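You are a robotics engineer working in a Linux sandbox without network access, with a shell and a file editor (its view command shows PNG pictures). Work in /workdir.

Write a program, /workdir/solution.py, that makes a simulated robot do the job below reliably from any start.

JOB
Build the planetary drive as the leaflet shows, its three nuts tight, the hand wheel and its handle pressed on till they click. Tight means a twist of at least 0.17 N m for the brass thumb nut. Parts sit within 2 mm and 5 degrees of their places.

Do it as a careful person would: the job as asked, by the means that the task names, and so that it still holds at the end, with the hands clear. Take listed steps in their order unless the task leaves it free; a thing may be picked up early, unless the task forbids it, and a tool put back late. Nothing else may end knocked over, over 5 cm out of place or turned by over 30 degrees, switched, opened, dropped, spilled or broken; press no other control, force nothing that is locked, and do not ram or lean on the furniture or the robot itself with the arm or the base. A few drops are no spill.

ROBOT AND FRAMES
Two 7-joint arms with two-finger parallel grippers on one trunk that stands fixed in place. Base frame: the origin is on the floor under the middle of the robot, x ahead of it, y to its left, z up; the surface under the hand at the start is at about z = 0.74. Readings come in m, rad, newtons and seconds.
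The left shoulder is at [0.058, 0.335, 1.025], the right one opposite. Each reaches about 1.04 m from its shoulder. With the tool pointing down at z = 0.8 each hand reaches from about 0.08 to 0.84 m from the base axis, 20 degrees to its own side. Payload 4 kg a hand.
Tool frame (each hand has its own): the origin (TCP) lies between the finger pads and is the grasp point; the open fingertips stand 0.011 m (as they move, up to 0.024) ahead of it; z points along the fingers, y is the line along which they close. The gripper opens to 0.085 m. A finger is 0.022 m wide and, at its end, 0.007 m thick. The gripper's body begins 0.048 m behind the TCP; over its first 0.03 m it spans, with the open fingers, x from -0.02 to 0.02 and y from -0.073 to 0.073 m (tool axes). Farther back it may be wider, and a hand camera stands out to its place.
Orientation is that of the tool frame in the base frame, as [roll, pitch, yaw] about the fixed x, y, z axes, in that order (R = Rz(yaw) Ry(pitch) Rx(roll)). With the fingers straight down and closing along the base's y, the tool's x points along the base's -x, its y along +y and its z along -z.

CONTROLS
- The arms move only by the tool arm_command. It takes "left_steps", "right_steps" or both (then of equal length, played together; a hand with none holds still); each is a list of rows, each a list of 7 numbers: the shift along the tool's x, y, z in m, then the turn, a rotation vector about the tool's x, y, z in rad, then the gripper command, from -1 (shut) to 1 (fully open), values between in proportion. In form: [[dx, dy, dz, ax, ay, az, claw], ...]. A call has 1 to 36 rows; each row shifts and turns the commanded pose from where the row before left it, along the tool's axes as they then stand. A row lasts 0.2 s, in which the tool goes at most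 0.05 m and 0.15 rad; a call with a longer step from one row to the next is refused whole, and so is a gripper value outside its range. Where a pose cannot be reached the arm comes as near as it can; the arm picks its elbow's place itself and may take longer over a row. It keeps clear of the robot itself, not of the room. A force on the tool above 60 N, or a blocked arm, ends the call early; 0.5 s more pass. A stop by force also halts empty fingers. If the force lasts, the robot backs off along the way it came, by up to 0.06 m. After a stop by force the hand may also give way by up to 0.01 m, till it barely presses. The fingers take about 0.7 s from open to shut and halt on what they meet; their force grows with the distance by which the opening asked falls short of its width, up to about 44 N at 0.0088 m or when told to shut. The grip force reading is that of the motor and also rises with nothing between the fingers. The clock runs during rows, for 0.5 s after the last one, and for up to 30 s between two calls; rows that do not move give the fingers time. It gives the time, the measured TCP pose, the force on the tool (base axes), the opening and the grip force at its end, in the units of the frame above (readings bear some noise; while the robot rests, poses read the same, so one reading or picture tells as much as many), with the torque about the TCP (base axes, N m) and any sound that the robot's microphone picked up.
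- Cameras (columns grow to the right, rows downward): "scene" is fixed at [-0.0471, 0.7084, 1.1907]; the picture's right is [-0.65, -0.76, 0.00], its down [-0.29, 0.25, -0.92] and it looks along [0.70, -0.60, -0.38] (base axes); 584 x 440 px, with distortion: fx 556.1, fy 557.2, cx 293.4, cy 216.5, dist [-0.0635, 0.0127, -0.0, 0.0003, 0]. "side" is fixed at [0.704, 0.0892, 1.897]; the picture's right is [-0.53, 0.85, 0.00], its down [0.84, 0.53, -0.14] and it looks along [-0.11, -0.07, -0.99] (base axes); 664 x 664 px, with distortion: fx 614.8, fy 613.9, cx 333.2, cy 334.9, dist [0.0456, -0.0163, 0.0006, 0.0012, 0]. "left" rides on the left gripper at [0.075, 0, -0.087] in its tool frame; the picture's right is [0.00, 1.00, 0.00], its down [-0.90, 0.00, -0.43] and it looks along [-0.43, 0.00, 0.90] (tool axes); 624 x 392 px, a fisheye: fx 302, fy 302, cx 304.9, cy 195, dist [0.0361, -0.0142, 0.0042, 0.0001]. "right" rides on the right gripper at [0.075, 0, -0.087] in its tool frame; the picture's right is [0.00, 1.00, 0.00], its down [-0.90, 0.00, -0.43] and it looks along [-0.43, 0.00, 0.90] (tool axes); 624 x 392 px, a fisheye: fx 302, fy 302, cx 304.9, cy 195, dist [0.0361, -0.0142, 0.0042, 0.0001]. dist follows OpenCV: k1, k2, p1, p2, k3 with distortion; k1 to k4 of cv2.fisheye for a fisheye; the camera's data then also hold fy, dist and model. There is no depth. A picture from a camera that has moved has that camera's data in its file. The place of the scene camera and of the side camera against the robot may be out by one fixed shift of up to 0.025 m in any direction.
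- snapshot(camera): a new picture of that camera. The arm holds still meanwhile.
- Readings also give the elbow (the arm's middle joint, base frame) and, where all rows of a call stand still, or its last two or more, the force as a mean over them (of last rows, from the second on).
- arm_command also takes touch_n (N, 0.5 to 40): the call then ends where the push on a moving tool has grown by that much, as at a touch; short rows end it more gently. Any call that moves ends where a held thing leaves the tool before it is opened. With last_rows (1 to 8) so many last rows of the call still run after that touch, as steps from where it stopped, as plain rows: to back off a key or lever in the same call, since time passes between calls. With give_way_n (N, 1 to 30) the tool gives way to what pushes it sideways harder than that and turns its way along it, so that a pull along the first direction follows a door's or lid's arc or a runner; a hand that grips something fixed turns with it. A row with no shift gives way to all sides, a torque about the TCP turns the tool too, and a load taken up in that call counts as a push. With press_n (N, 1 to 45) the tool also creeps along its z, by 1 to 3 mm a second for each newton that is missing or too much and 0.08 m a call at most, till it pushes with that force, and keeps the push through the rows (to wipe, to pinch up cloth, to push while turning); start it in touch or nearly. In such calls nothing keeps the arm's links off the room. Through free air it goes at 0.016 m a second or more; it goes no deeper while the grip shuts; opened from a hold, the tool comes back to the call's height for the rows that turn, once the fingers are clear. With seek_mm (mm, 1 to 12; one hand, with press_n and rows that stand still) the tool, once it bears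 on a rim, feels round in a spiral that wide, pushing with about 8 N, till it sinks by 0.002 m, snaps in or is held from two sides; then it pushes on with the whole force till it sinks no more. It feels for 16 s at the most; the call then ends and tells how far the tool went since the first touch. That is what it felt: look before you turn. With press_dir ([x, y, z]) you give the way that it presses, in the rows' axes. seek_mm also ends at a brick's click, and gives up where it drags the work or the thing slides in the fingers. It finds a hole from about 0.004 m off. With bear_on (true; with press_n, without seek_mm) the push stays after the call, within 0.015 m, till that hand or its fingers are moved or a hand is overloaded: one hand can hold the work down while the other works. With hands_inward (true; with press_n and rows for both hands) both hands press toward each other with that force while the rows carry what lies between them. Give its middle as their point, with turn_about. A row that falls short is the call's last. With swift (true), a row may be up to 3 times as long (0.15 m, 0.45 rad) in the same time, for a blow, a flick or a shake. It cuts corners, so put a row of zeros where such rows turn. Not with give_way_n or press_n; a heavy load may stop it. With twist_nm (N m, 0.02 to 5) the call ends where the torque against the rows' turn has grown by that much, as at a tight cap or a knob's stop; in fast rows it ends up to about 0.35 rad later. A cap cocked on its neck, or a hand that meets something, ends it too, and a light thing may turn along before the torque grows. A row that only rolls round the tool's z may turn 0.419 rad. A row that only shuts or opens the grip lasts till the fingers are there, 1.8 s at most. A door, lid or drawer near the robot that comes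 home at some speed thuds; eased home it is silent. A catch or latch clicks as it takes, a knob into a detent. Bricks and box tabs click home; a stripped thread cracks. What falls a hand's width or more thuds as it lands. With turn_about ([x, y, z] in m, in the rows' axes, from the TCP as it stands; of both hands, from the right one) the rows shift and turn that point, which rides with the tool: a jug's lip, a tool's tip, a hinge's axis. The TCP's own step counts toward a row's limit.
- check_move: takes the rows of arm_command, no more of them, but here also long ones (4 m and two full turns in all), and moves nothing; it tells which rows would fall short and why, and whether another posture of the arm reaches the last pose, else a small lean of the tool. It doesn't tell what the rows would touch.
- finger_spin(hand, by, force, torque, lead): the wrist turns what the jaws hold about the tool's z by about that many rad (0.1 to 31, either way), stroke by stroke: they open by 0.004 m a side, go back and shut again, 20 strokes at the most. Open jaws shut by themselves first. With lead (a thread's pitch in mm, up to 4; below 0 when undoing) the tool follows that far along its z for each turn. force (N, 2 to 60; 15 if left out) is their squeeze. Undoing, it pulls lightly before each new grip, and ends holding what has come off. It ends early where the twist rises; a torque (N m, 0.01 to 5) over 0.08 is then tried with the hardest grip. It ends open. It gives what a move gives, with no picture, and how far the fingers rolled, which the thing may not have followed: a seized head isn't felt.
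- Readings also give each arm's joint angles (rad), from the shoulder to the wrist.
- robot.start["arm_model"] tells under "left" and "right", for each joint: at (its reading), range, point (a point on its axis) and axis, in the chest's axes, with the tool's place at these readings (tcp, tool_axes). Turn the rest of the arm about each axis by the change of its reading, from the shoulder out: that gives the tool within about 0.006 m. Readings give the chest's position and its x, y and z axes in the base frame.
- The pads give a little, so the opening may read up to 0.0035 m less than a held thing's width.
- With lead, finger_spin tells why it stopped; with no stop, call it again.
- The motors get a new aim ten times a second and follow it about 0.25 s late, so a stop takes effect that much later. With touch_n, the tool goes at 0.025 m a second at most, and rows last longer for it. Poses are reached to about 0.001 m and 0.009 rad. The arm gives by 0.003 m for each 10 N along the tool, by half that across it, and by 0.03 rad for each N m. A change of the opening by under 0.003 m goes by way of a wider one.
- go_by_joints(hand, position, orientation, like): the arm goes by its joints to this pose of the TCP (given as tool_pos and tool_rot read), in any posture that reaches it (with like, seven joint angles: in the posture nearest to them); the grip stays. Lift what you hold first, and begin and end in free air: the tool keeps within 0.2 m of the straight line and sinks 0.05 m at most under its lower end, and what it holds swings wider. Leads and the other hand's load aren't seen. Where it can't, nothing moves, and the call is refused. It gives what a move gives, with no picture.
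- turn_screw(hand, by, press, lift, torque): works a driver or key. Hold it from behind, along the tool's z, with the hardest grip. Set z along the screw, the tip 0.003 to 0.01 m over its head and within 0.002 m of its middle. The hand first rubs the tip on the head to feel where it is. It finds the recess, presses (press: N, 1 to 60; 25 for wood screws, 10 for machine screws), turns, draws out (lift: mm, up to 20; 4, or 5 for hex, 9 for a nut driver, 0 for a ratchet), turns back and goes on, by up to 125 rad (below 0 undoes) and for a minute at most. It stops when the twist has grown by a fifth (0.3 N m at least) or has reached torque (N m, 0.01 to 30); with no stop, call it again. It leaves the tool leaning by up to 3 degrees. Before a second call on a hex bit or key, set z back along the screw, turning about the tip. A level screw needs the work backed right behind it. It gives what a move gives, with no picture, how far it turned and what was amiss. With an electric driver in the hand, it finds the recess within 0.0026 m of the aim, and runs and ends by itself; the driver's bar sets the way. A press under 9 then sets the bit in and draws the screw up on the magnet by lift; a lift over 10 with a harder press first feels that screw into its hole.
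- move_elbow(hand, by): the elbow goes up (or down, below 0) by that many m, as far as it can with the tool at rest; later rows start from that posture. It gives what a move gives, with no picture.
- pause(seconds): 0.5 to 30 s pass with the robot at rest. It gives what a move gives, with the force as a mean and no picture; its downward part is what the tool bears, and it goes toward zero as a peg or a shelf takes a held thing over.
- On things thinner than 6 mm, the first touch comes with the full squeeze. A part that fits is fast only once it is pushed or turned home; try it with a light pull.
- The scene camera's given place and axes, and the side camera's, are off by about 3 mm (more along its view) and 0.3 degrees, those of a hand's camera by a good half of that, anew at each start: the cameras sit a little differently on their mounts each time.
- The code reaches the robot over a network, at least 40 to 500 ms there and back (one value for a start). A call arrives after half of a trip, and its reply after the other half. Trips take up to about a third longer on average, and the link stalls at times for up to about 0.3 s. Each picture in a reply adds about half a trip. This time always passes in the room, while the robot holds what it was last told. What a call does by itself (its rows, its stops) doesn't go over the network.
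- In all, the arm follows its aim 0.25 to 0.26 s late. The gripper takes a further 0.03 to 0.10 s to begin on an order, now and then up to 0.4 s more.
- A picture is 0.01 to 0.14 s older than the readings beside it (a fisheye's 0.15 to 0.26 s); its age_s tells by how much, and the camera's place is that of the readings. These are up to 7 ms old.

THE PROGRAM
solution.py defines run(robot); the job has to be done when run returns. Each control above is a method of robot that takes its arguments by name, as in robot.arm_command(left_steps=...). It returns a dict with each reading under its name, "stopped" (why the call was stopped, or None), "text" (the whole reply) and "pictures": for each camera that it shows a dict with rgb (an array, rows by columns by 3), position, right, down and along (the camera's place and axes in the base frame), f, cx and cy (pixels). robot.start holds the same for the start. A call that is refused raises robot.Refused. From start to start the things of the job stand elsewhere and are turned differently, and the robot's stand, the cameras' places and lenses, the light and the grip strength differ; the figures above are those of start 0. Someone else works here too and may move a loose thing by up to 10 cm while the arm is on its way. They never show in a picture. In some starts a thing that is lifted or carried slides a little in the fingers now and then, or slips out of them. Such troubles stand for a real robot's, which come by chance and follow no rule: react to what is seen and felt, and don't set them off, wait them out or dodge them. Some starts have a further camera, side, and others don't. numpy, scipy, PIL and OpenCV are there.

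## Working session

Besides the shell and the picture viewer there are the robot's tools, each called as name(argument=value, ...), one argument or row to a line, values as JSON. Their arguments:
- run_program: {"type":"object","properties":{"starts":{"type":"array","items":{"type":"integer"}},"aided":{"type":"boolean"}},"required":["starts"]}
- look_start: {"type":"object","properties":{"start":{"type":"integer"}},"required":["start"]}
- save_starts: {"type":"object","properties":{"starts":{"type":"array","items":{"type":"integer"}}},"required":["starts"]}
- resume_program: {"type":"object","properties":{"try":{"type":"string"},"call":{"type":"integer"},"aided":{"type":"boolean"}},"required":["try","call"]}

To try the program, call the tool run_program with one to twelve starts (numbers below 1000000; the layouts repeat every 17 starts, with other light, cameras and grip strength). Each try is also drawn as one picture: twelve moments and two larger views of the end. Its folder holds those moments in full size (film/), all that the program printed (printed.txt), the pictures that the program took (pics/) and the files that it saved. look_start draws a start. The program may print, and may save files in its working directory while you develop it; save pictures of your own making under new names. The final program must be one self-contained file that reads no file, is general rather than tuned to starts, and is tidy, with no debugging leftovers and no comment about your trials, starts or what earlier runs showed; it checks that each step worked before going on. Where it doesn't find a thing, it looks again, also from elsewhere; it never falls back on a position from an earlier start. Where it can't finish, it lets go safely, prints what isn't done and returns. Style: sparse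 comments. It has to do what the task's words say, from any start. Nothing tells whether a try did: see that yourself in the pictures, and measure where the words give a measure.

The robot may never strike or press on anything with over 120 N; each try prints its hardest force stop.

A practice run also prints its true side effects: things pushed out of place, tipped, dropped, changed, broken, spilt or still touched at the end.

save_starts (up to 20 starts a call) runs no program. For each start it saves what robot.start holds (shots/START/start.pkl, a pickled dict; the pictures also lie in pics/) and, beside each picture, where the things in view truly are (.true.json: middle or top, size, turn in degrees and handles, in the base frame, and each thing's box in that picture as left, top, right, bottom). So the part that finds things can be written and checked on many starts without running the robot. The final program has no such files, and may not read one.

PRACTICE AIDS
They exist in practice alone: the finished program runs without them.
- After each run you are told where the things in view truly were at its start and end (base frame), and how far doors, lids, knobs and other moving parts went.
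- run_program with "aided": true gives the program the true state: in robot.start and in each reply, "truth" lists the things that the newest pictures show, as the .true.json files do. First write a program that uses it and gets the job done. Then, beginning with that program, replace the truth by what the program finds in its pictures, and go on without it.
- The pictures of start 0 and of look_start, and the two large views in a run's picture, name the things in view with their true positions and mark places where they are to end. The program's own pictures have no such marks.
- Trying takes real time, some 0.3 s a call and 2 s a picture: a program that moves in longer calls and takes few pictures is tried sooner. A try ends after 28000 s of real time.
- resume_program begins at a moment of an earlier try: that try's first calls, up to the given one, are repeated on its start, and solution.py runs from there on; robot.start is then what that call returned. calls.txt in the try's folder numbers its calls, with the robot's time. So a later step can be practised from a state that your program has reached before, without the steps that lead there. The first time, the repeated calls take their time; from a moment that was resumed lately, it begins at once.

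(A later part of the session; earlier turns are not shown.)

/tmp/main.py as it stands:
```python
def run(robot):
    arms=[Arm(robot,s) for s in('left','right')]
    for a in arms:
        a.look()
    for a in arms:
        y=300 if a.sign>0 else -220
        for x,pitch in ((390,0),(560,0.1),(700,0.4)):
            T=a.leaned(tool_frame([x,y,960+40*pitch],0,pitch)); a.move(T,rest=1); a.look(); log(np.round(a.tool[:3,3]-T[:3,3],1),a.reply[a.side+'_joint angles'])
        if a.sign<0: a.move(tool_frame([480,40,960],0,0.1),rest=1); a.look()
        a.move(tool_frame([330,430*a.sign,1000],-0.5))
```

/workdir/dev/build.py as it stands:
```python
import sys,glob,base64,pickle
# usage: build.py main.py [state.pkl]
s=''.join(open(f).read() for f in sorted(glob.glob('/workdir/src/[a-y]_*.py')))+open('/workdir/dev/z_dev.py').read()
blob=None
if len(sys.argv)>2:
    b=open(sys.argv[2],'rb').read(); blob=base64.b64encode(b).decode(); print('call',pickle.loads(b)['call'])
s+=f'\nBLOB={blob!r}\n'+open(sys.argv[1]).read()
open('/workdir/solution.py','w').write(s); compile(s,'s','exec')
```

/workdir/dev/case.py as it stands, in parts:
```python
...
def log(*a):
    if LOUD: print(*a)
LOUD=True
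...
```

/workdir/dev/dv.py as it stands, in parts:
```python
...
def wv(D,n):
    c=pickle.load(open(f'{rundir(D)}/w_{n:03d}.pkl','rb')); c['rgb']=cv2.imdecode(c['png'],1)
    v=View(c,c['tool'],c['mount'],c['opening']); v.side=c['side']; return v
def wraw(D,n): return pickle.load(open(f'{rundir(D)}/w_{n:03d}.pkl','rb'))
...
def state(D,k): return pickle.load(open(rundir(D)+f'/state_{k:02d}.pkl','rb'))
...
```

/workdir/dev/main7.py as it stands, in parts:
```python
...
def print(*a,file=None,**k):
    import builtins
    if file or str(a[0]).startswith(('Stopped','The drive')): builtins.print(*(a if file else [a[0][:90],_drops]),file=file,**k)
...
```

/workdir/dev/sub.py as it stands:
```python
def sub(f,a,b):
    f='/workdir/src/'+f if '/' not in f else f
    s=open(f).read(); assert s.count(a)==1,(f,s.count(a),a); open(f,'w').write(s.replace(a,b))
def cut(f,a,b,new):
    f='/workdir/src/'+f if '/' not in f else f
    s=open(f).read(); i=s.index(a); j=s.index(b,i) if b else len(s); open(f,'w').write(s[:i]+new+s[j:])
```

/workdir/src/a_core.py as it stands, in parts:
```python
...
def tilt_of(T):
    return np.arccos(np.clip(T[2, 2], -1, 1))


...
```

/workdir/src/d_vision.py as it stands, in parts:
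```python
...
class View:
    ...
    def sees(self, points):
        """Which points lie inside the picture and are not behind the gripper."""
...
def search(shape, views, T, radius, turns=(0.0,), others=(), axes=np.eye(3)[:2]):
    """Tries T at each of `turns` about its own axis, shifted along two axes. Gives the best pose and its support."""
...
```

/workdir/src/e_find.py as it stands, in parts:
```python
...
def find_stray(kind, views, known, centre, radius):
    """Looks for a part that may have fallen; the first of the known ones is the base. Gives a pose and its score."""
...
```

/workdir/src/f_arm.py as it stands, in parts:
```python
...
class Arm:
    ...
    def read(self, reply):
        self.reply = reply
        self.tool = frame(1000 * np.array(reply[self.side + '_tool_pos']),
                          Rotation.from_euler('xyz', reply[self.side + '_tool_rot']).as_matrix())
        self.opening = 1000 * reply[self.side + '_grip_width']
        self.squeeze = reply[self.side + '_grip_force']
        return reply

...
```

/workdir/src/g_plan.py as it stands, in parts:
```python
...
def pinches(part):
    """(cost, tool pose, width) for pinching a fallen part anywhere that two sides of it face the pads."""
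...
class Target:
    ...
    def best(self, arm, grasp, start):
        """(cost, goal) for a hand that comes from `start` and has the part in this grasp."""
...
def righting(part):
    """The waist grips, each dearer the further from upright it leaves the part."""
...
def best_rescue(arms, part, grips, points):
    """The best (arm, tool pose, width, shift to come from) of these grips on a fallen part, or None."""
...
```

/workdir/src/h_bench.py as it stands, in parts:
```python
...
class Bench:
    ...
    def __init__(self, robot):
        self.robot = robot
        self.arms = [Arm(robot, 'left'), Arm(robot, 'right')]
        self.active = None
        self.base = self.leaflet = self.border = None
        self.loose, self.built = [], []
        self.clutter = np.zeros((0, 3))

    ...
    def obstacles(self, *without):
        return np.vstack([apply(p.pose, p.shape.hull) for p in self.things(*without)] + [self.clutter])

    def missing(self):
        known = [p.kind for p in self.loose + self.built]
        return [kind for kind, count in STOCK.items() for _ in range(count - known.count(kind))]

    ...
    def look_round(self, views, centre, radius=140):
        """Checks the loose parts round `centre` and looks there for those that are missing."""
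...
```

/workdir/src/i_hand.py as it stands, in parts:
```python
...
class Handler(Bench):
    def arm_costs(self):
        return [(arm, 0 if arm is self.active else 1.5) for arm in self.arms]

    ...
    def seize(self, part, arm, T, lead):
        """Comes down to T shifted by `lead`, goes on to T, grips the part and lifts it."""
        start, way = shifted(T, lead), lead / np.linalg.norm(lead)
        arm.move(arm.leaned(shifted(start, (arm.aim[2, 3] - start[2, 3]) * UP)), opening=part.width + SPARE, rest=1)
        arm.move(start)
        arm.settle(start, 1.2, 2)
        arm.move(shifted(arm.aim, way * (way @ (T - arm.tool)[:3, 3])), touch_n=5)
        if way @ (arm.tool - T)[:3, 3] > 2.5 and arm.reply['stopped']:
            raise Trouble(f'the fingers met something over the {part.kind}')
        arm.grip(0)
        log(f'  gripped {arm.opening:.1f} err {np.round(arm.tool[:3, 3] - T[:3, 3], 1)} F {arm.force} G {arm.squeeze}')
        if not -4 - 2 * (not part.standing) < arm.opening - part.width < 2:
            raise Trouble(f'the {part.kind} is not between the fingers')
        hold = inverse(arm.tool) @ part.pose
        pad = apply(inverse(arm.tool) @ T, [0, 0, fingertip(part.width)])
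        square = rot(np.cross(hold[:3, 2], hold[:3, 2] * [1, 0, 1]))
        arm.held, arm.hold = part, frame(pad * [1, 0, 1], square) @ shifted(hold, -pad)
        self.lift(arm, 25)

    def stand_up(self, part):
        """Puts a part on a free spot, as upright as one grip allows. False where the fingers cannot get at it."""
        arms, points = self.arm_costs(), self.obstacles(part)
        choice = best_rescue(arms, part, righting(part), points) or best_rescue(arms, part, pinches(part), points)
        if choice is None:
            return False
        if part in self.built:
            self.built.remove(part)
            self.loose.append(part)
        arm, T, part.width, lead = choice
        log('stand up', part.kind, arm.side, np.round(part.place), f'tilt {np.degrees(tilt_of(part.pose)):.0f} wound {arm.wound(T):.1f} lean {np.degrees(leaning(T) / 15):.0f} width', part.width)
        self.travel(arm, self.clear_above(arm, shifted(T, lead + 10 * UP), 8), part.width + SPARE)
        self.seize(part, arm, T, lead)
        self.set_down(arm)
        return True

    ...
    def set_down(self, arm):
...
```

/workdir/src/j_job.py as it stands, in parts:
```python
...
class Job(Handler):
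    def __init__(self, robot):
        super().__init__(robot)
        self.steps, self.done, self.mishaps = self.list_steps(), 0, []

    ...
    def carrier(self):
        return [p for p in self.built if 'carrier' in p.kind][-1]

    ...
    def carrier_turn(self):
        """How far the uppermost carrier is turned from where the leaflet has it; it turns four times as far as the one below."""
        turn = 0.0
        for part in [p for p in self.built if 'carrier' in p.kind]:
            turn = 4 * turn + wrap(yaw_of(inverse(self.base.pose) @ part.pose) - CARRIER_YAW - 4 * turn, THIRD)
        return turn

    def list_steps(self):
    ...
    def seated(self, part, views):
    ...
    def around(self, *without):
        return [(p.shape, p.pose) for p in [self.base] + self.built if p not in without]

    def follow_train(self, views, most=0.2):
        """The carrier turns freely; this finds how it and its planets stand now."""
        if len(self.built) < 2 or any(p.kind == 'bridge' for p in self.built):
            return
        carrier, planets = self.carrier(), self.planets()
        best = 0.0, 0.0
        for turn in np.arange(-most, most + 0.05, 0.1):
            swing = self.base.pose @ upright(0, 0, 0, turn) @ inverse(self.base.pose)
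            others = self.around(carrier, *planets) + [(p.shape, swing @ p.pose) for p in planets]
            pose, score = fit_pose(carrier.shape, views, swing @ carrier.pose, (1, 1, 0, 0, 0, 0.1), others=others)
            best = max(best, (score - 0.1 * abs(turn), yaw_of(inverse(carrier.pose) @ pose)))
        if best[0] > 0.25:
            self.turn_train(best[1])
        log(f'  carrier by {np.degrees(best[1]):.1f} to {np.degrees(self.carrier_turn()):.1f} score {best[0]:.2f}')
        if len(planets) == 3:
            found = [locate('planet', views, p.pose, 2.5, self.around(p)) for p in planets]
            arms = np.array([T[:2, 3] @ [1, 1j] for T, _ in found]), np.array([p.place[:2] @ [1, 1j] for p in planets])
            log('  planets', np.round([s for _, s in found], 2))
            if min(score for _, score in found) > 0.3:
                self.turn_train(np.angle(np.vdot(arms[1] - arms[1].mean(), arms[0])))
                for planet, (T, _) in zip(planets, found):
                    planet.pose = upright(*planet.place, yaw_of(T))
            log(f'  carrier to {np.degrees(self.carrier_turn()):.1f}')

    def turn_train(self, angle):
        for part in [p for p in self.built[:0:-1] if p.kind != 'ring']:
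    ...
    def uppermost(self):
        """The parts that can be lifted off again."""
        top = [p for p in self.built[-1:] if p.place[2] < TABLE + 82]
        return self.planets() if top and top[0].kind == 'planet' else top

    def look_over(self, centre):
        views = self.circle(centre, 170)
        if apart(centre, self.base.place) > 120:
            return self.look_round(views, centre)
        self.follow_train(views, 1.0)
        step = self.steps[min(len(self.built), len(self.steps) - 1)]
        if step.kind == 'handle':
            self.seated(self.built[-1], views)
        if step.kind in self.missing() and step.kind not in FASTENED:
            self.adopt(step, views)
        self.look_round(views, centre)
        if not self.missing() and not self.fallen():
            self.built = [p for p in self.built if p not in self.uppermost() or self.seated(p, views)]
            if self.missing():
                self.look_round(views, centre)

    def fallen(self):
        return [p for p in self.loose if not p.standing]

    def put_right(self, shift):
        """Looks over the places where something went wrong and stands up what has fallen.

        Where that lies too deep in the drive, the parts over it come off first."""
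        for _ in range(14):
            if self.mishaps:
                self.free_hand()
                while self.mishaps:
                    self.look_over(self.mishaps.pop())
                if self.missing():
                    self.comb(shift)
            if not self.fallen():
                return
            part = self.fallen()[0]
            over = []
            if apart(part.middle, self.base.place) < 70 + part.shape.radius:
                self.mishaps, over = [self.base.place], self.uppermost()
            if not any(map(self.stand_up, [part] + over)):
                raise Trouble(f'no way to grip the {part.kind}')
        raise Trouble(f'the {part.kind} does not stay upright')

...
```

```bash
cd /workdir; python - <<'E'
import sys; sys.path.insert(0,'dev')
from sub import *
sub('i_hand.py','''        arms, points = self.arm_costs(), self.obstacles(part)
        choice = best_rescue(arms, part, righting(part), points) or best_rescue(arms, part, pinches(part), points)
        if choice is None:
            return False
''','''        for grips in (righting(part), pinches(part)):
            untried = (g for g in grips if all(np.linalg.norm((g[1] - T) * [20, 20, 20, 1]) > 15 for T in self.misses))
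            choice = best_rescue(self.arm_costs(), part, untried, self.obstacles(part))
            if choice:
                break
        else:
            return False
''')
sub('i_hand.py','''        self.seize(part, arm, T, lead)
        self.set_down(arm)
''','''        self.misses.append(T)
        self.seize(part, arm, T, lead)
        self.misses.clear()
        self.set_down(arm)
''')
sub('i_hand.py','''        if not -4 - 2 * (not part.standing) < arm.opening - part.width < 2:
''','''        if abs(arm.opening - part.width + 1) > (3 if part.standing else 5.5):
''')
sub('h_bench.py','''        self.loose, self.built = [], []
''','''        self.loose, self.built, self.mishaps, self.misses = [], [], [], []
''')
sub('j_job.py','self.steps, self.done, self.mishaps = self.list_steps(), 0, []','self.steps, self.done = self.list_steps(), 0')
sub('j_job.py','''            if not any(map(self.stand_up, [part] + over)):
''','''            if not any(map(self.stand_up, [part] + over)):
                self.misses.clear()
''')
sub('j_job.py','''        return [(p.shape, p.pose) for p in [self.base] + self.built if p not in without]
''','''        return [(p.shape, p.pose) for p in (self.base, *self.built, *self.fallen()) if p not in without]
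''')
sub('j_job.py','''        """The carrier turns freely; this finds how it and its planets stand now."""
        if len(self.built) < 2 or any(p.kind == 'bridge' for p in self.built):
            return
''','''        """The carrier turns freely; this finds how it and its planets stand now. False where it is gone."""
        if len(self.built) < 2 or any(p.kind == 'bridge' for p in self.built):
            return True
''')
sub('j_job.py','''            log(f'  carrier to {np.degrees(self.carrier_turn()):.1f}')
''','''            log(f'  carrier to {np.degrees(self.carrier_turn()):.1f}')
        return best[0] > 0.22
''')
sub('j_job.py','''        if not self.missing() and not self.fallen():
            self.built = [p for p in self.built if p not in self.uppermost() or self.seated(p, views)]
            if self.missing():
                self.look_round(views, centre)
''','''        if self.missing():
            return
        if self.follow_train(views):
            self.built = [p for p in self.built if p not in self.uppermost() or self.seated(p, views)]
        else:
            del self.built[self.built.index(self.carrier()):]
        if self.missing():
            self.look_round(views, centre)
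''')
E
cat > dev/retrace.py <<'E'
exec(open('/workdir/dev/case.py').read())
import re,time
np.set_printoptions(suppress=True); LOUD='-v' in sys.argv
for d in [x for a in sys.argv[1:] if a[0]!='-' for x in sorted(glob.glob(f'/workdir/runs/{a}*'))]:
    D=d.split('/')[-1]; looks=[]; last=None; leaf=state(D,0)['leaflet']
    for l in open(d+'/log.txt'):
        m=re.search(r'\(look (\d+)',l)
        if m: looks.append(int(m[1]))
        m=re.search(r'traced (.*) score (\S+) at \[(.*)\] tilt (\d+)',l)
        if not m or float(m[2])<0.3: continue
        p=np.array(m[3].split(),float); kind=m[1]
        if (p[2]<742 and int(m[4])<4) or (last is not None and np.linalg.norm(p-last)<3): continue
        last=p; V=[wv(D,n) for n in looks[-8:-4]]
        if sum(v.sees(p[None])[0] for v in V)<3 or np.ptp([v.tool[2,3] for v in V])>30 or V[0].tool[2,3]<895: continue
        known=wraw(D,looks[-1])['parts']; known=known[-1:]+known[:-1]+[('leaflet',leaf)]
        t=time.time(); T,s=find_stray(kind,V,known,np.mean([v.tool[:3,3] for v in V],0),140)
        print(D[-3:],looks[-8],kind,f'was {m[2]} tilt {m[4]}:',f'{s:.2f}',T is not None and f'off {np.linalg.norm(T[:3,3]-p):.1f} tilt {np.degrees(tilt_of(T)):.0f}',f'{time.time()-t:.0f}s',flush=True)
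E
(python dev/retrace.py 042_start119 042_start120 042_start123 042_start124 042_start126 > /tmp/r1.txt 2>&1 &) ; python dev/retrace.py 042_start122 036 > /tmp/r2.txt 2>&1; sleep 20; cat /tmp/r1.txt /tmp/r2.txt
```

```text
119 39 planet was 0.54 tilt 138: 0.51 off 2.0 tilt 139 4s
119 83 bridge was 0.47 tilt 5: 0.50 off 0.7 tilt 5 6s
120 30 planet was 0.58 tilt 1: 0.65 off 0.8 tilt 1 4s
120 78 planet was 0.38 tilt 98: 0.42 off 1.0 tilt 99 5s
120 110 planet was 0.38 tilt 90: 0.44 off 1.2 tilt 90 4s
123 24 pulley carrier was 0.50 tilt 15: 0.54 off 0.3 tilt 16 8s
123 48 ring was 0.59 tilt 4: 0.53 off 0.6 tilt 5 7s
123 102 planet was 0.36 tilt 89: 0.50 off 2.8 tilt 91 3s
123 110 planet was 0.43 tilt 91: 0.47 off 0.7 tilt 90 6s
123 130 planet was 0.55 tilt 0: 0.56 off 0.2 tilt 0 5s
123 154 sun was 0.46 tilt 108: 0.51 off 0.8 tilt 108 5s
123 177 bearing was 0.67 tilt 44: 0.73 off 0.2 tilt 44 11s
124 21 bearing was 0.42 tilt 89: 0.45 off 7.7 tilt 90 9s
124 72 planet was 0.53 tilt 137: 0.57 off 0.2 tilt 136 5s
124 92 planet was 0.60 tilt 179: 0.66 off 0.2 tilt 179 4s
124 100 planet was 0.57 tilt 137: 0.63 off 0.4 tilt 139 4s
124 138 planet was 0.55 tilt 0: 0.57 off 0.5 tilt 1 5s
124 162 planet was 0.52 tilt 0: 0.59 off 0.3 tilt 0 5s
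124 190 bridge was 0.51 tilt 40: 0.54 off 0.7 tilt 39 6s
126 27 ring was 0.54 tilt 15: 0.57 off 0.2 tilt 15 6s
126 72 ring was 0.57 tilt 37: 0.59 off 0.4 tilt 37 7s
126 96 planet was 0.60 tilt 15: 0.60 off 0.2 tilt 15 5s
126 147 planet was 0.47 tilt 89: 0.52 off 0.7 tilt 91 7s
126 155 planet was 0.48 tilt 90: 0.52 off 0.6 tilt 90 6s
126 175 sun was 0.40 tilt 60: 0.42 off 0.4 tilt 60 5s
122 21 bearing was 0.75 tilt 0: 0.80 off 0.5 tilt 1 5s
122 48 ring was 0.60 tilt 5: 0.61 off 0.1 tilt 5 6s
122 78 planet was 0.44 tilt 57: 0.44 off 0.3 tilt 57 4s
122 86 planet was 0.37 tilt 1: 0.44 off 0.6 tilt 1 8s
122 94 planet was 0.44 tilt 90: 0.50 off 0.6 tilt 88 6s
122 102 planet was 0.40 tilt 1: 0.39 off 51.7 tilt 0 12s
122 110 planet was 0.46 tilt 87: 0.49 off 0.8 tilt 90 11s
122 134 planet was 0.47 tilt 90: 0.52 off 0.4 tilt 92 13s
122 170 planet was 0.51 tilt 26: 0.54 off 0.4 tilt 25 4s
122 178 planet was 0.48 tilt 37: 0.48 off 0.2 tilt 36 4s
122 186 planet was 0.51 tilt 27: 0.51 off 0.3 tilt 26 4s
122 194 planet was 0.50 tilt 28: 0.51 off 0.1 tilt 28 4s
122 216 planet was 0.53 tilt 14: 0.55 off 0.1 tilt 14 6s
122 247 planet was 0.56 tilt 1: 0.55 off 10.5 tilt 178 4s
122 255 planet was 0.55 tilt 1: 0.45 off 12.7 tilt 177 4s
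122 263 planet was 0.51 tilt 178: 0.51 off 0.7 tilt 176 6s
122 271 planet was 0.31 tilt 70: 0.36 off 6.2 tilt 32 6s
122 287 planet was 0.61 tilt 1: 0.66 off 0.6 tilt 1 4s
122 323 sun carrier was 0.55 tilt 39: 0.52 off 0.2 tilt 39 6s
122 387 ring was 0.57 tilt 20: 0.55 off 0.4 tilt 20 23s
122 414 planet was 0.55 tilt 0: 0.59 off 0.2 tilt 0 5s
122 446 bridge was 0.56 tilt 51: 0.55 off 0.2 tilt 51 7s
119 59 planet was 0.53 tilt 19: 0.53 off 0.4 tilt 19 5s
119 142 bridge was 0.50 tilt 5: 0.49 off 0.4 tilt 5 6s
119 250 bearing was 0.36 tilt 90: 0.33 off 8.0 tilt 90 38s
119 297 wheel was 0.41 tilt 160: 0.55 off 0.5 tilt 162 56s
120 36 ring was 0.59 tilt 8: 0.59 off 0.2 tilt 8 6s
120 60 planet was 0.55 tilt 1: 0.57 off 0.8 tilt 1 4s
120 95 planet was 0.55 tilt 180: 0.54 off 1.1 tilt 178 4s
120 103 planet was 0.58 tilt 180: 0.51 off 0.6 tilt 179 3s
120 111 planet was 0.51 tilt 179: 0.59 off 0.9 tilt 178 3s
120 119 planet was 0.53 tilt 179: 0.58 off 0.8 tilt 180 3s
120 127 planet was 0.41 tilt 137: 0.45 off 1.0 tilt 137 3s
120 159 nut was 0.54 tilt 90: 0.61 off 0.8 tilt 90 2s
120 180 nut was 0.62 tilt 48: 0.63 off 1.0 tilt 50 2s
122 19 bearing was 0.68 tilt 32: 0.75 off 0.2 tilt 31 5s
124 19 bearing was 0.63 tilt 23: 0.64 off 0.3 tilt 22 5s
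124 61 planet was 0.43 tilt 54: 0.44 off 0.3 tilt 56 4s
126 34 ring was 0.56 tilt 31: 0.53 off 0.2 tilt 31 6s
126 59 planet was 0.45 tilt 32: 0.58 off 65.7 tilt 2 9s
126 78 planet was 0.49 tilt 1: 0.55 off 0.3 tilt 1 9s
```

```bash
cd /workdir; sed -i "s/^PROB,SEED.*/PROB,SEED,FIRST,LAST,REACH_OUT={'planet':0.2,'nut':0.5,'wheel':0.8,'handle':0.8,'bearing':0.6,'other':0.25},1,2,19,45/" dev/main7.py; python dev/build.py dev/main7.py; cp -r src bak/src_043
```

```text
(no output)
```

run_program(
  starts=[52,55,58,61,64,67],
  aided=true,
)

```text
start 52: the program ran to its end; ended at 1738 s after 914 calls; force stops 0; side effects: none; picture: runs/043_start52/film.png
truly, at the start (base frame, m): ball bearing middle [0.734, -0.114, 0.744], turned -53.0 degrees; ball bearing middle [0.31, -0.272, 0.744], turned -156.0 degrees; pulley carrier middle [0.513, 0.395, 0.758], turned 99.0 degrees; sun carrier middle [0.714, 0.002, 0.761], turned -137.0 degrees; ring gear middle [0.516, 0.198, 0.752], turned 117.0 degrees; planet gear middle [0.8, -0.314, 0.749], turned -35.0 degrees; planet gear middle [0.797, -0.072, 0.749], turned 168.0 degrees; planet gear middle [0.569, -0.217, 0.749], turned -111.0 degrees; ring gear middle [0.729, 0.186, 0.752], turned -102.0 degrees; planet gear middle [0.48, -0.018, 0.749], turned 116.0 degrees; planet gear middle [0.503, -0.163, 0.749], turned 71.0 degrees; planet gear middle [0.706, -0.393, 0.749], turned 117.0 degrees; sun gear middle [0.679, -0.144, 0.765], turned 158.0 degrees; bearing bridge middle [0.816, 0.367, 0.746], turned -72.0 degrees; brass thumb nut middle [0.375, -0.273, 0.747], turned 55.0 degrees; brass thumb nut middle [0.918, -0.31, 0.747], turned 64.0 degrees
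truly, at the end (base frame, m): ball bearing middle [0.615, -0.01, 0.827], turned 176.0 degrees; ball bearing middle [0.615, -0.01, 0.753], turned -154.0 degrees; pulley carrier middle [0.618, -0.017, 0.769], turned 29.0 degrees; sun carrier middle [0.607, -0.01, 0.791], turned -90.0 degrees; ring gear middle [0.611, -0.017, 0.808], turned 150.0 degrees; planet gear middle [0.585, -0.01, 0.804], turned -104.0 degrees; planet gear middle [0.63, -0.036, 0.804], turned 137.0 degrees; planet gear middle [0.63, 0.016, 0.804], turned 136.0 degrees; ring gear middle [0.624, -0.01, 0.783], turned -90.0 degrees; planet gear middle [0.585, -0.01, 0.779], turned -165.0 degrees; planet gear middle [0.63, 0.015, 0.779], turned 74.0 degrees; planet gear middle [0.629, -0.036, 0.779], turned 135.0 degrees; sun gear middle [0.615, -0.01, 0.82], turned 180.0 degrees; bearing bridge middle [0.63, -0.009, 0.827], turned -90.0 degrees; brass thumb nut middle [0.584, 0.044, 0.835], turned 80.0 degrees; brass thumb nut middle [0.584, -0.063, 0.835], turned 27.0 degrees
The drive is built. [2, 8, 13, 17, 18]

start 55: the program ran to its end; ended at 3654 s after 1431 calls; force stops 0; side effects: none; picture: runs/043_start55/film.png
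truly, at the start (base frame, m): ball bearing middle [0.362, -0.08, 0.744], turned -177.0 degrees; ball bearing middle [0.411, -0.202, 0.744], turned 69.0 degrees; pulley carrier middle [0.471, 0.373, 0.758], turned 141.0 degrees; sun carrier middle [0.682, -0.037, 0.761], turned 88.0 degrees; ring gear middle [0.463, 0.222, 0.752], turned -42.0 degrees; planet gear middle [0.588, -0.078, 0.749], turned -110.0 degrees; planet gear middle [0.733, 0.14, 0.749], turned -113.0 degrees; planet gear middle [0.606, -0.233, 0.749], turned -71.0 degrees; ring gear middle [0.669, 0.294, 0.752], turned -95.0 degrees; planet gear middle [0.428, 0.06, 0.749], turned 149.0 degrees; planet gear middle [0.6, -0.016, 0.749], turned -72.0 degrees; planet gear middle [0.759, -0.131, 0.749], turned -164.0 degrees; sun gear middle [0.587, -0.172, 0.765], turned 177.0 degrees; bearing bridge middle [0.689, 0.461, 0.746], turned -170.0 degrees; brass thumb nut middle [0.673, -0.149, 0.747], turned -166.0 degrees; brass thumb nut middle [0.474, -0.357, 0.747], turned 169.0 degrees
truly, at the end (base frame, m): ball bearing middle [0.615, 0.09, 0.753], turned 174.0 degrees; ball bearing middle [0.614, 0.09, 0.827], turned 75.0 degrees; sun carrier middle [0.618, 0.083, 0.791], turned 31.0 degrees; ring gear middle [0.623, 0.089, 0.808], turned -90.0 degrees; planet gear middle [0.584, 0.089, 0.779], turned -107.0 degrees; planet gear middle [0.63, 0.064, 0.779], turned -106.0 degrees; planet gear middle [0.584, 0.089, 0.804], turned 136.0 degrees; ring gear middle [0.623, 0.09, 0.783], turned -90.0 degrees; planet gear middle [0.629, 0.116, 0.779], turned 163.0 degrees; planet gear middle [0.629, 0.115, 0.804], turned 75.0 degrees; planet gear middle [0.63, 0.064, 0.804], turned -164.0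 degrees; sun gear middle [0.614, 0.09, 0.82], turned -90.0 degrees; bearing bridge middle [0.607, 0.077, 0.827], turned 150.0 degrees; brass thumb nut middle [0.584, 0.144, 0.835], turned -159.0 degrees; brass thumb nut middle [0.584, 0.036, 0.835], turned -172.0 degrees; brass thumb nut middle [0.677, 0.09, 0.835], turned 19.0 degrees
Stopped: no wheel in sight. Not done: wheel, handle. [2, 10, 11, 12, 13, 17]

start 58: the program ran to its end; ended at 2051 s after 1018 calls; force stops 0; side effects: none; picture: runs/043_start58/film.png
truly, at the start (base frame, m): ball bearing middle [0.586, -0.054, 0.744], turned 90.0 degrees; ball bearing middle [0.931, -0.174, 0.744], turned 14.0 degrees; pulley carrier middle [0.615, 0.471, 0.758], turned -165.0 degrees; sun carrier middle [0.482, 0.052, 0.761], turned 18.0 degrees; ring gear middle [0.529, 0.227, 0.752], turned 128.0 degrees; planet gear middle [0.725, 0.12, 0.749], turned 170.0 degrees; planet gear middle [0.673, -0.066, 0.749], turned 172.0 degrees; planet gear middle [0.6, -0.181, 0.749], turned -67.0 degrees; ring gear middle [0.701, 0.292, 0.752], turned -91.0 degrees; planet gear middle [0.532, -0.153, 0.749], turned 7.0 degrees; planet gear middle [0.853, -0.344, 0.749], turned 31.0 degrees; planet gear middle [0.673, -0.004, 0.749], turned 15.0 degrees; sun gear middle [0.549, -0.314, 0.765], turned 66.0 degrees; bearing bridge middle [0.798, 0.449, 0.746], turned 159.0 degrees; brass thumb nut middle [0.72, 0.069, 0.747], turned -115.0 degrees; brass thumb nut middle [0.74, 0.02, 0.747], turned -170.0 degrees
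truly, at the end (base frame, m): ball bearing middle [0.615, 0.09, 0.753], turned 89.0 degrees; ball bearing middle [0.615, 0.09, 0.827], turned 59.0 degrees; pulley carrier middle [0.618, 0.097, 0.769], turned 149.0 degrees; sun carrier middle [0.618, 0.084, 0.791], turned 29.0 degrees; ring gear middle [0.611, 0.083, 0.808], turned 150.0 degrees; planet gear middle [0.629, 0.064, 0.779], turned 167.0 degrees; planet gear middle [0.63, 0.116, 0.804], turned 136.0 degrees; planet gear middle [0.585, 0.091, 0.804], turned -165.0 degrees; ring gear middle [0.623, 0.09, 0.783], turned -90.0 degrees; planet gear middle [0.584, 0.091, 0.779], turned -12.0 degrees; planet gear middle [0.629, 0.064, 0.804], turned 17.0 degrees; planet gear middle [0.63, 0.116, 0.779], turned -105.0 degrees; sun gear middle [0.614, 0.09, 0.82], turned 118.0 degrees; bearing bridge middle [0.607, 0.077, 0.827], turned 150.0 degrees; brass thumb nut middle [0.677, 0.09, 0.835], turned -70.0 degrees; brass thumb nut middle [0.584, 0.144, 0.835], turned -124.0 degrees
The drive is built. [6, 13, 17, 18]

start 61: the program ran to its end; ended at 2664 s after 904 calls; force stops 0; side effects: drive bearing0 on the floor; picture: runs/043_start61/film.png
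truly, at the start (base frame, m): ball bearing middle [0.522, -0.008, 0.744], turned 99.0 degrees; ball bearing middle [0.576, -0.297, 0.744], turned 95.0 degrees; pulley carrier middle [0.552, 0.234, 0.758], turned 74.0 degrees; sun carrier middle [0.654, -0.097, 0.761], turned 1.0 degrees; ring gear middle [0.463, 0.407, 0.752], turned -93.0 degrees; planet gear middle [0.467, -0.048, 0.749], turned -79.0 degrees; planet gear middle [0.763, -0.03, 0.749], turned 37.0 degrees; planet gear middle [0.971, -0.217, 0.749], turned -173.0 degrees; ring gear middle [0.73, 0.248, 0.752], turned 153.0 degrees; planet gear middle [0.458, 0.013, 0.749], turned -170.0 degrees; planet gear middle [0.465, 0.146, 0.749], turned 20.0 degrees; planet gear middle [0.534, -0.133, 0.749], turned 62.0 degrees; sun gear middle [0.606, -0.222, 0.765], turned 38.0 degrees; bearing bridge middle [0.723, 0.466, 0.746], turned -3.0 degrees; brass thumb nut middle [0.737, -0.344, 0.747], turned -1.0 degrees; brass thumb nut middle [0.663, -0.181, 0.747], turned 144.0 degrees
truly, at the end (base frame, m): ball bearing middle [0.252, -1.584, 0.013], turned -143.0 degrees; ball bearing middle [0.615, 0.09, 0.753], turned 80.0 degrees; pulley carrier middle [0.619, 0.083, 0.769], turned 31.0 degrees; sun carrier middle [0.607, 0.09, 0.791], turned -90.0 degrees; ring gear middle [0.623, 0.09, 0.783], turned -90.0 degrees; planet gear middle [0.585, 0.09, 0.779], turned 43.0 degrees; planet gear middle [0.585, 0.09, 0.804], turned 136.0 degrees; planet gear middle [0.63, 0.064, 0.804], turned -76.0 degrees; ring gear middle [0.61, 0.082, 0.808], turned 150.0 degrees; planet gear middle [0.63, 0.115, 0.804], turned 45.0 degrees; planet gear middle [0.63, 0.064, 0.779], turned 14.0 degrees; planet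 gear middle [0.63, 0.116, 0.779], turned 73.0 degrees; sun gear middle [0.615, 0.09, 0.82], turned 148.0 degrees; bearing bridge middle [0.607, 0.104, 0.827], turned 30.0 degrees; brass thumb nut middle [0.737, -0.344, 0.747], turned -1.0 degrees; brass thumb nut middle [0.663, -0.181, 0.747], turned 144.0 degrees
Stopped: no bearing in sight. Not done: bearing, nut, nut, nut, wheel, handle. [2, 8, 13]

start 64: the program ran to its end; ended at 1669 s after 728 calls; force stops 1, the hardest at 72 N; side effects: none; picture: runs/043_start64/film.png
truly, at the start (base frame, m): ball bearing middle [0.495, -0.151, 0.744], turned -14.0 degrees; ball bearing middle [0.628, -0.134, 0.744], turned -114.0 degrees; pulley carrier middle [0.541, 0.385, 0.758], turned 97.0 degrees; sun carrier middle [0.731, -0.205, 0.761], turned 117.0 degrees; ring gear middle [0.549, 0.245, 0.752], turned -34.0 degrees; planet gear middle [0.496, -0.024, 0.749], turned -80.0 degrees; planet gear middle [0.71, -0.105, 0.749], turned -99.0 degrees; planet gear middle [0.719, -0.461, 0.749], turned -7.0 degrees; ring gear middle [0.723, 0.192, 0.752], turned -96.0 degrees; planet gear middle [0.679, 0.081, 0.749], turned -55.0 degrees; planet gear middle [0.611, -0.246, 0.749], turned -85.0 degrees; planet gear middle [0.578, -0.454, 0.749], turned -16.0 degrees; sun gear middle [0.72, -0.292, 0.765], turned -6.0 degrees; bearing bridge middle [0.852, 0.398, 0.746], turned 75.0 degrees; brass thumb nut middle [0.591, -0.181, 0.747], turned 84.0 degrees; brass thumb nut middle [0.722, -0.042, 0.747], turned -33.0 degrees
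truly, at the end (base frame, m): ball bearing middle [0.606, -0.042, 0.761], turned 46.0 degrees; ball bearing middle [0.615, -0.01, 0.753], turned -114.0 degrees; pulley carrier middle [0.62, -0.016, 0.769], turned 30.0 degrees; sun carrier middle [0.62, -0.017, 0.791], turned 29.0 degrees; ring gear middle [0.623, -0.01, 0.808], turned -90.0 degrees; planet gear middle [0.63, 0.016, 0.779], turned -104.0 degrees; planet gear middle [0.631, -0.036, 0.779], turned -46.0 degrees; planet gear middle [0.631, 0.016, 0.804], turned -41.0 degrees; ring gear middle [0.623, -0.01, 0.783], turned -90.0 degrees; planet gear middle [0.586, -0.01, 0.779], turned -76.0 degrees; planet gear middle [0.586, -0.01, 0.804], turned -128.0 degrees; planet gear middle [0.63, -0.036, 0.804], turned 74.0 degrees; sun gear middle [0.616, -0.01, 0.82], turned -36.0 degrees; bearing bridge middle [0.607, 0.004, 0.827], turned 30.0 degrees; brass thumb nut middle [0.591, -0.181, 0.747], turned 84.0 degrees; brass thumb nut middle [0.723, -0.042, 0.747], turned -33.0 degrees
Stopped: the left hand was stopped: out of reach. Not done: bearing, nut, nut, nut, wheel, [6, 11, 13]

start 67: the program ran to its end; ended at 1797 s after 841 calls; force stops 0; side effects: none; picture: runs/043_start67/film.png
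truly, at the start (base frame, m): ball bearing middle [0.507, -0.092, 0.744], turned -141.0 degrees; ball bearing middle [0.723, -0.243, 0.744], turned -65.0 degrees; pulley carrier middle [0.559, 0.502, 0.758], turned 113.0 degrees; sun carrier middle [0.682, -0.064, 0.761], turned 10.0 degrees; ring gear middle [0.492, 0.292, 0.752], turned -34.0 degrees; planet gear middle [0.499, 0.109, 0.749], turned 72.0 degrees; planet gear middle [0.779, -0.036, 0.749], turned -55.0 degrees; planet gear middle [0.605, -0.026, 0.749], turned 96.0 degrees; ring gear middle [0.702, 0.267, 0.752], turned 124.0 degrees; planet gear middle [0.415, -0.196, 0.749], turned 139.0 degrees; planet gear middle [0.569, -0.098, 0.749], turned -38.0 degrees; planet gear middle [0.398, -0.114, 0.749], turned -136.0 degrees; sun gear middle [0.819, -0.261, 0.765], turned 63.0 degrees; bearing bridge middle [0.869, 0.415, 0.746], turned -93.0 degrees; brass thumb nut middle [0.732, 0.145, 0.747], turned -112.0 degrees; brass thumb nut middle [0.587, -0.32, 0.747], turned -122.0 degrees
truly, at the end (base frame, m): ball bearing middle [0.615, 0.091, 0.827], turned -106.0 degrees; ball bearing middle [0.615, 0.09, 0.753], turned -65.0 degrees; pulley carrier middle [0.619, 0.084, 0.769], turned 30.0 degrees; sun carrier middle [0.619, 0.084, 0.791], turned 31.0 degrees; ring gear middle [0.623, 0.09, 0.808], turned -90.0 degrees; planet gear middle [0.63, 0.065, 0.779], turned 13.0 degrees; planet gear middle [0.63, 0.065, 0.804], turned -16.0 degrees; planet gear middle [0.585, 0.09, 0.804], turned 75.0 degrees; ring gear middle [0.611, 0.083, 0.783], turned 150.0 degrees; planet gear middle [0.63, 0.117, 0.804], turned 166.0 degrees; planet gear middle [0.63, 0.117, 0.779], turned -47.0 degrees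; planet gear middle [0.585, 0.091, 0.779], turned -168.0 degrees; sun gear middle [0.615, 0.09, 0.82], turned 60.0 degrees; bearing bridge middle [0.63, 0.091, 0.827], turned -90.0 degrees; brass thumb nut middle [0.677, 0.09, 0.835], turned -132.0 degrees; brass thumb nut middle [0.584, 0.144, 0.835], turned -145.0 degrees
The drive is built. [6, 11, 13, 18]
```

```bash
cd /workdir; ls; ls runs | tail -20; wc -l src/*.py
```

```text
bak
dev
pics
runs
shots
solution.py
src
start0
041_start153
041_start154
041_start155
041_start156
041_start157
041_start158
041_start159
041_start160
042_start119
042_start120
042_start122
042_start123
042_start124
042_start126
043_start52
043_start55
043_start58
043_start61
043_start64
043_start67
    95 src/a_core.py
   109 src/b_shapes.py
    60 src/c_parts.py
   167 src/d_vision.py
   411 src/e_find.py
   209 src/f_arm.py
   276 src/g_plan.py
   191 src/h_bench.py
   181 src/i_hand.py
   417 src/j_job.py
  2116 total
```

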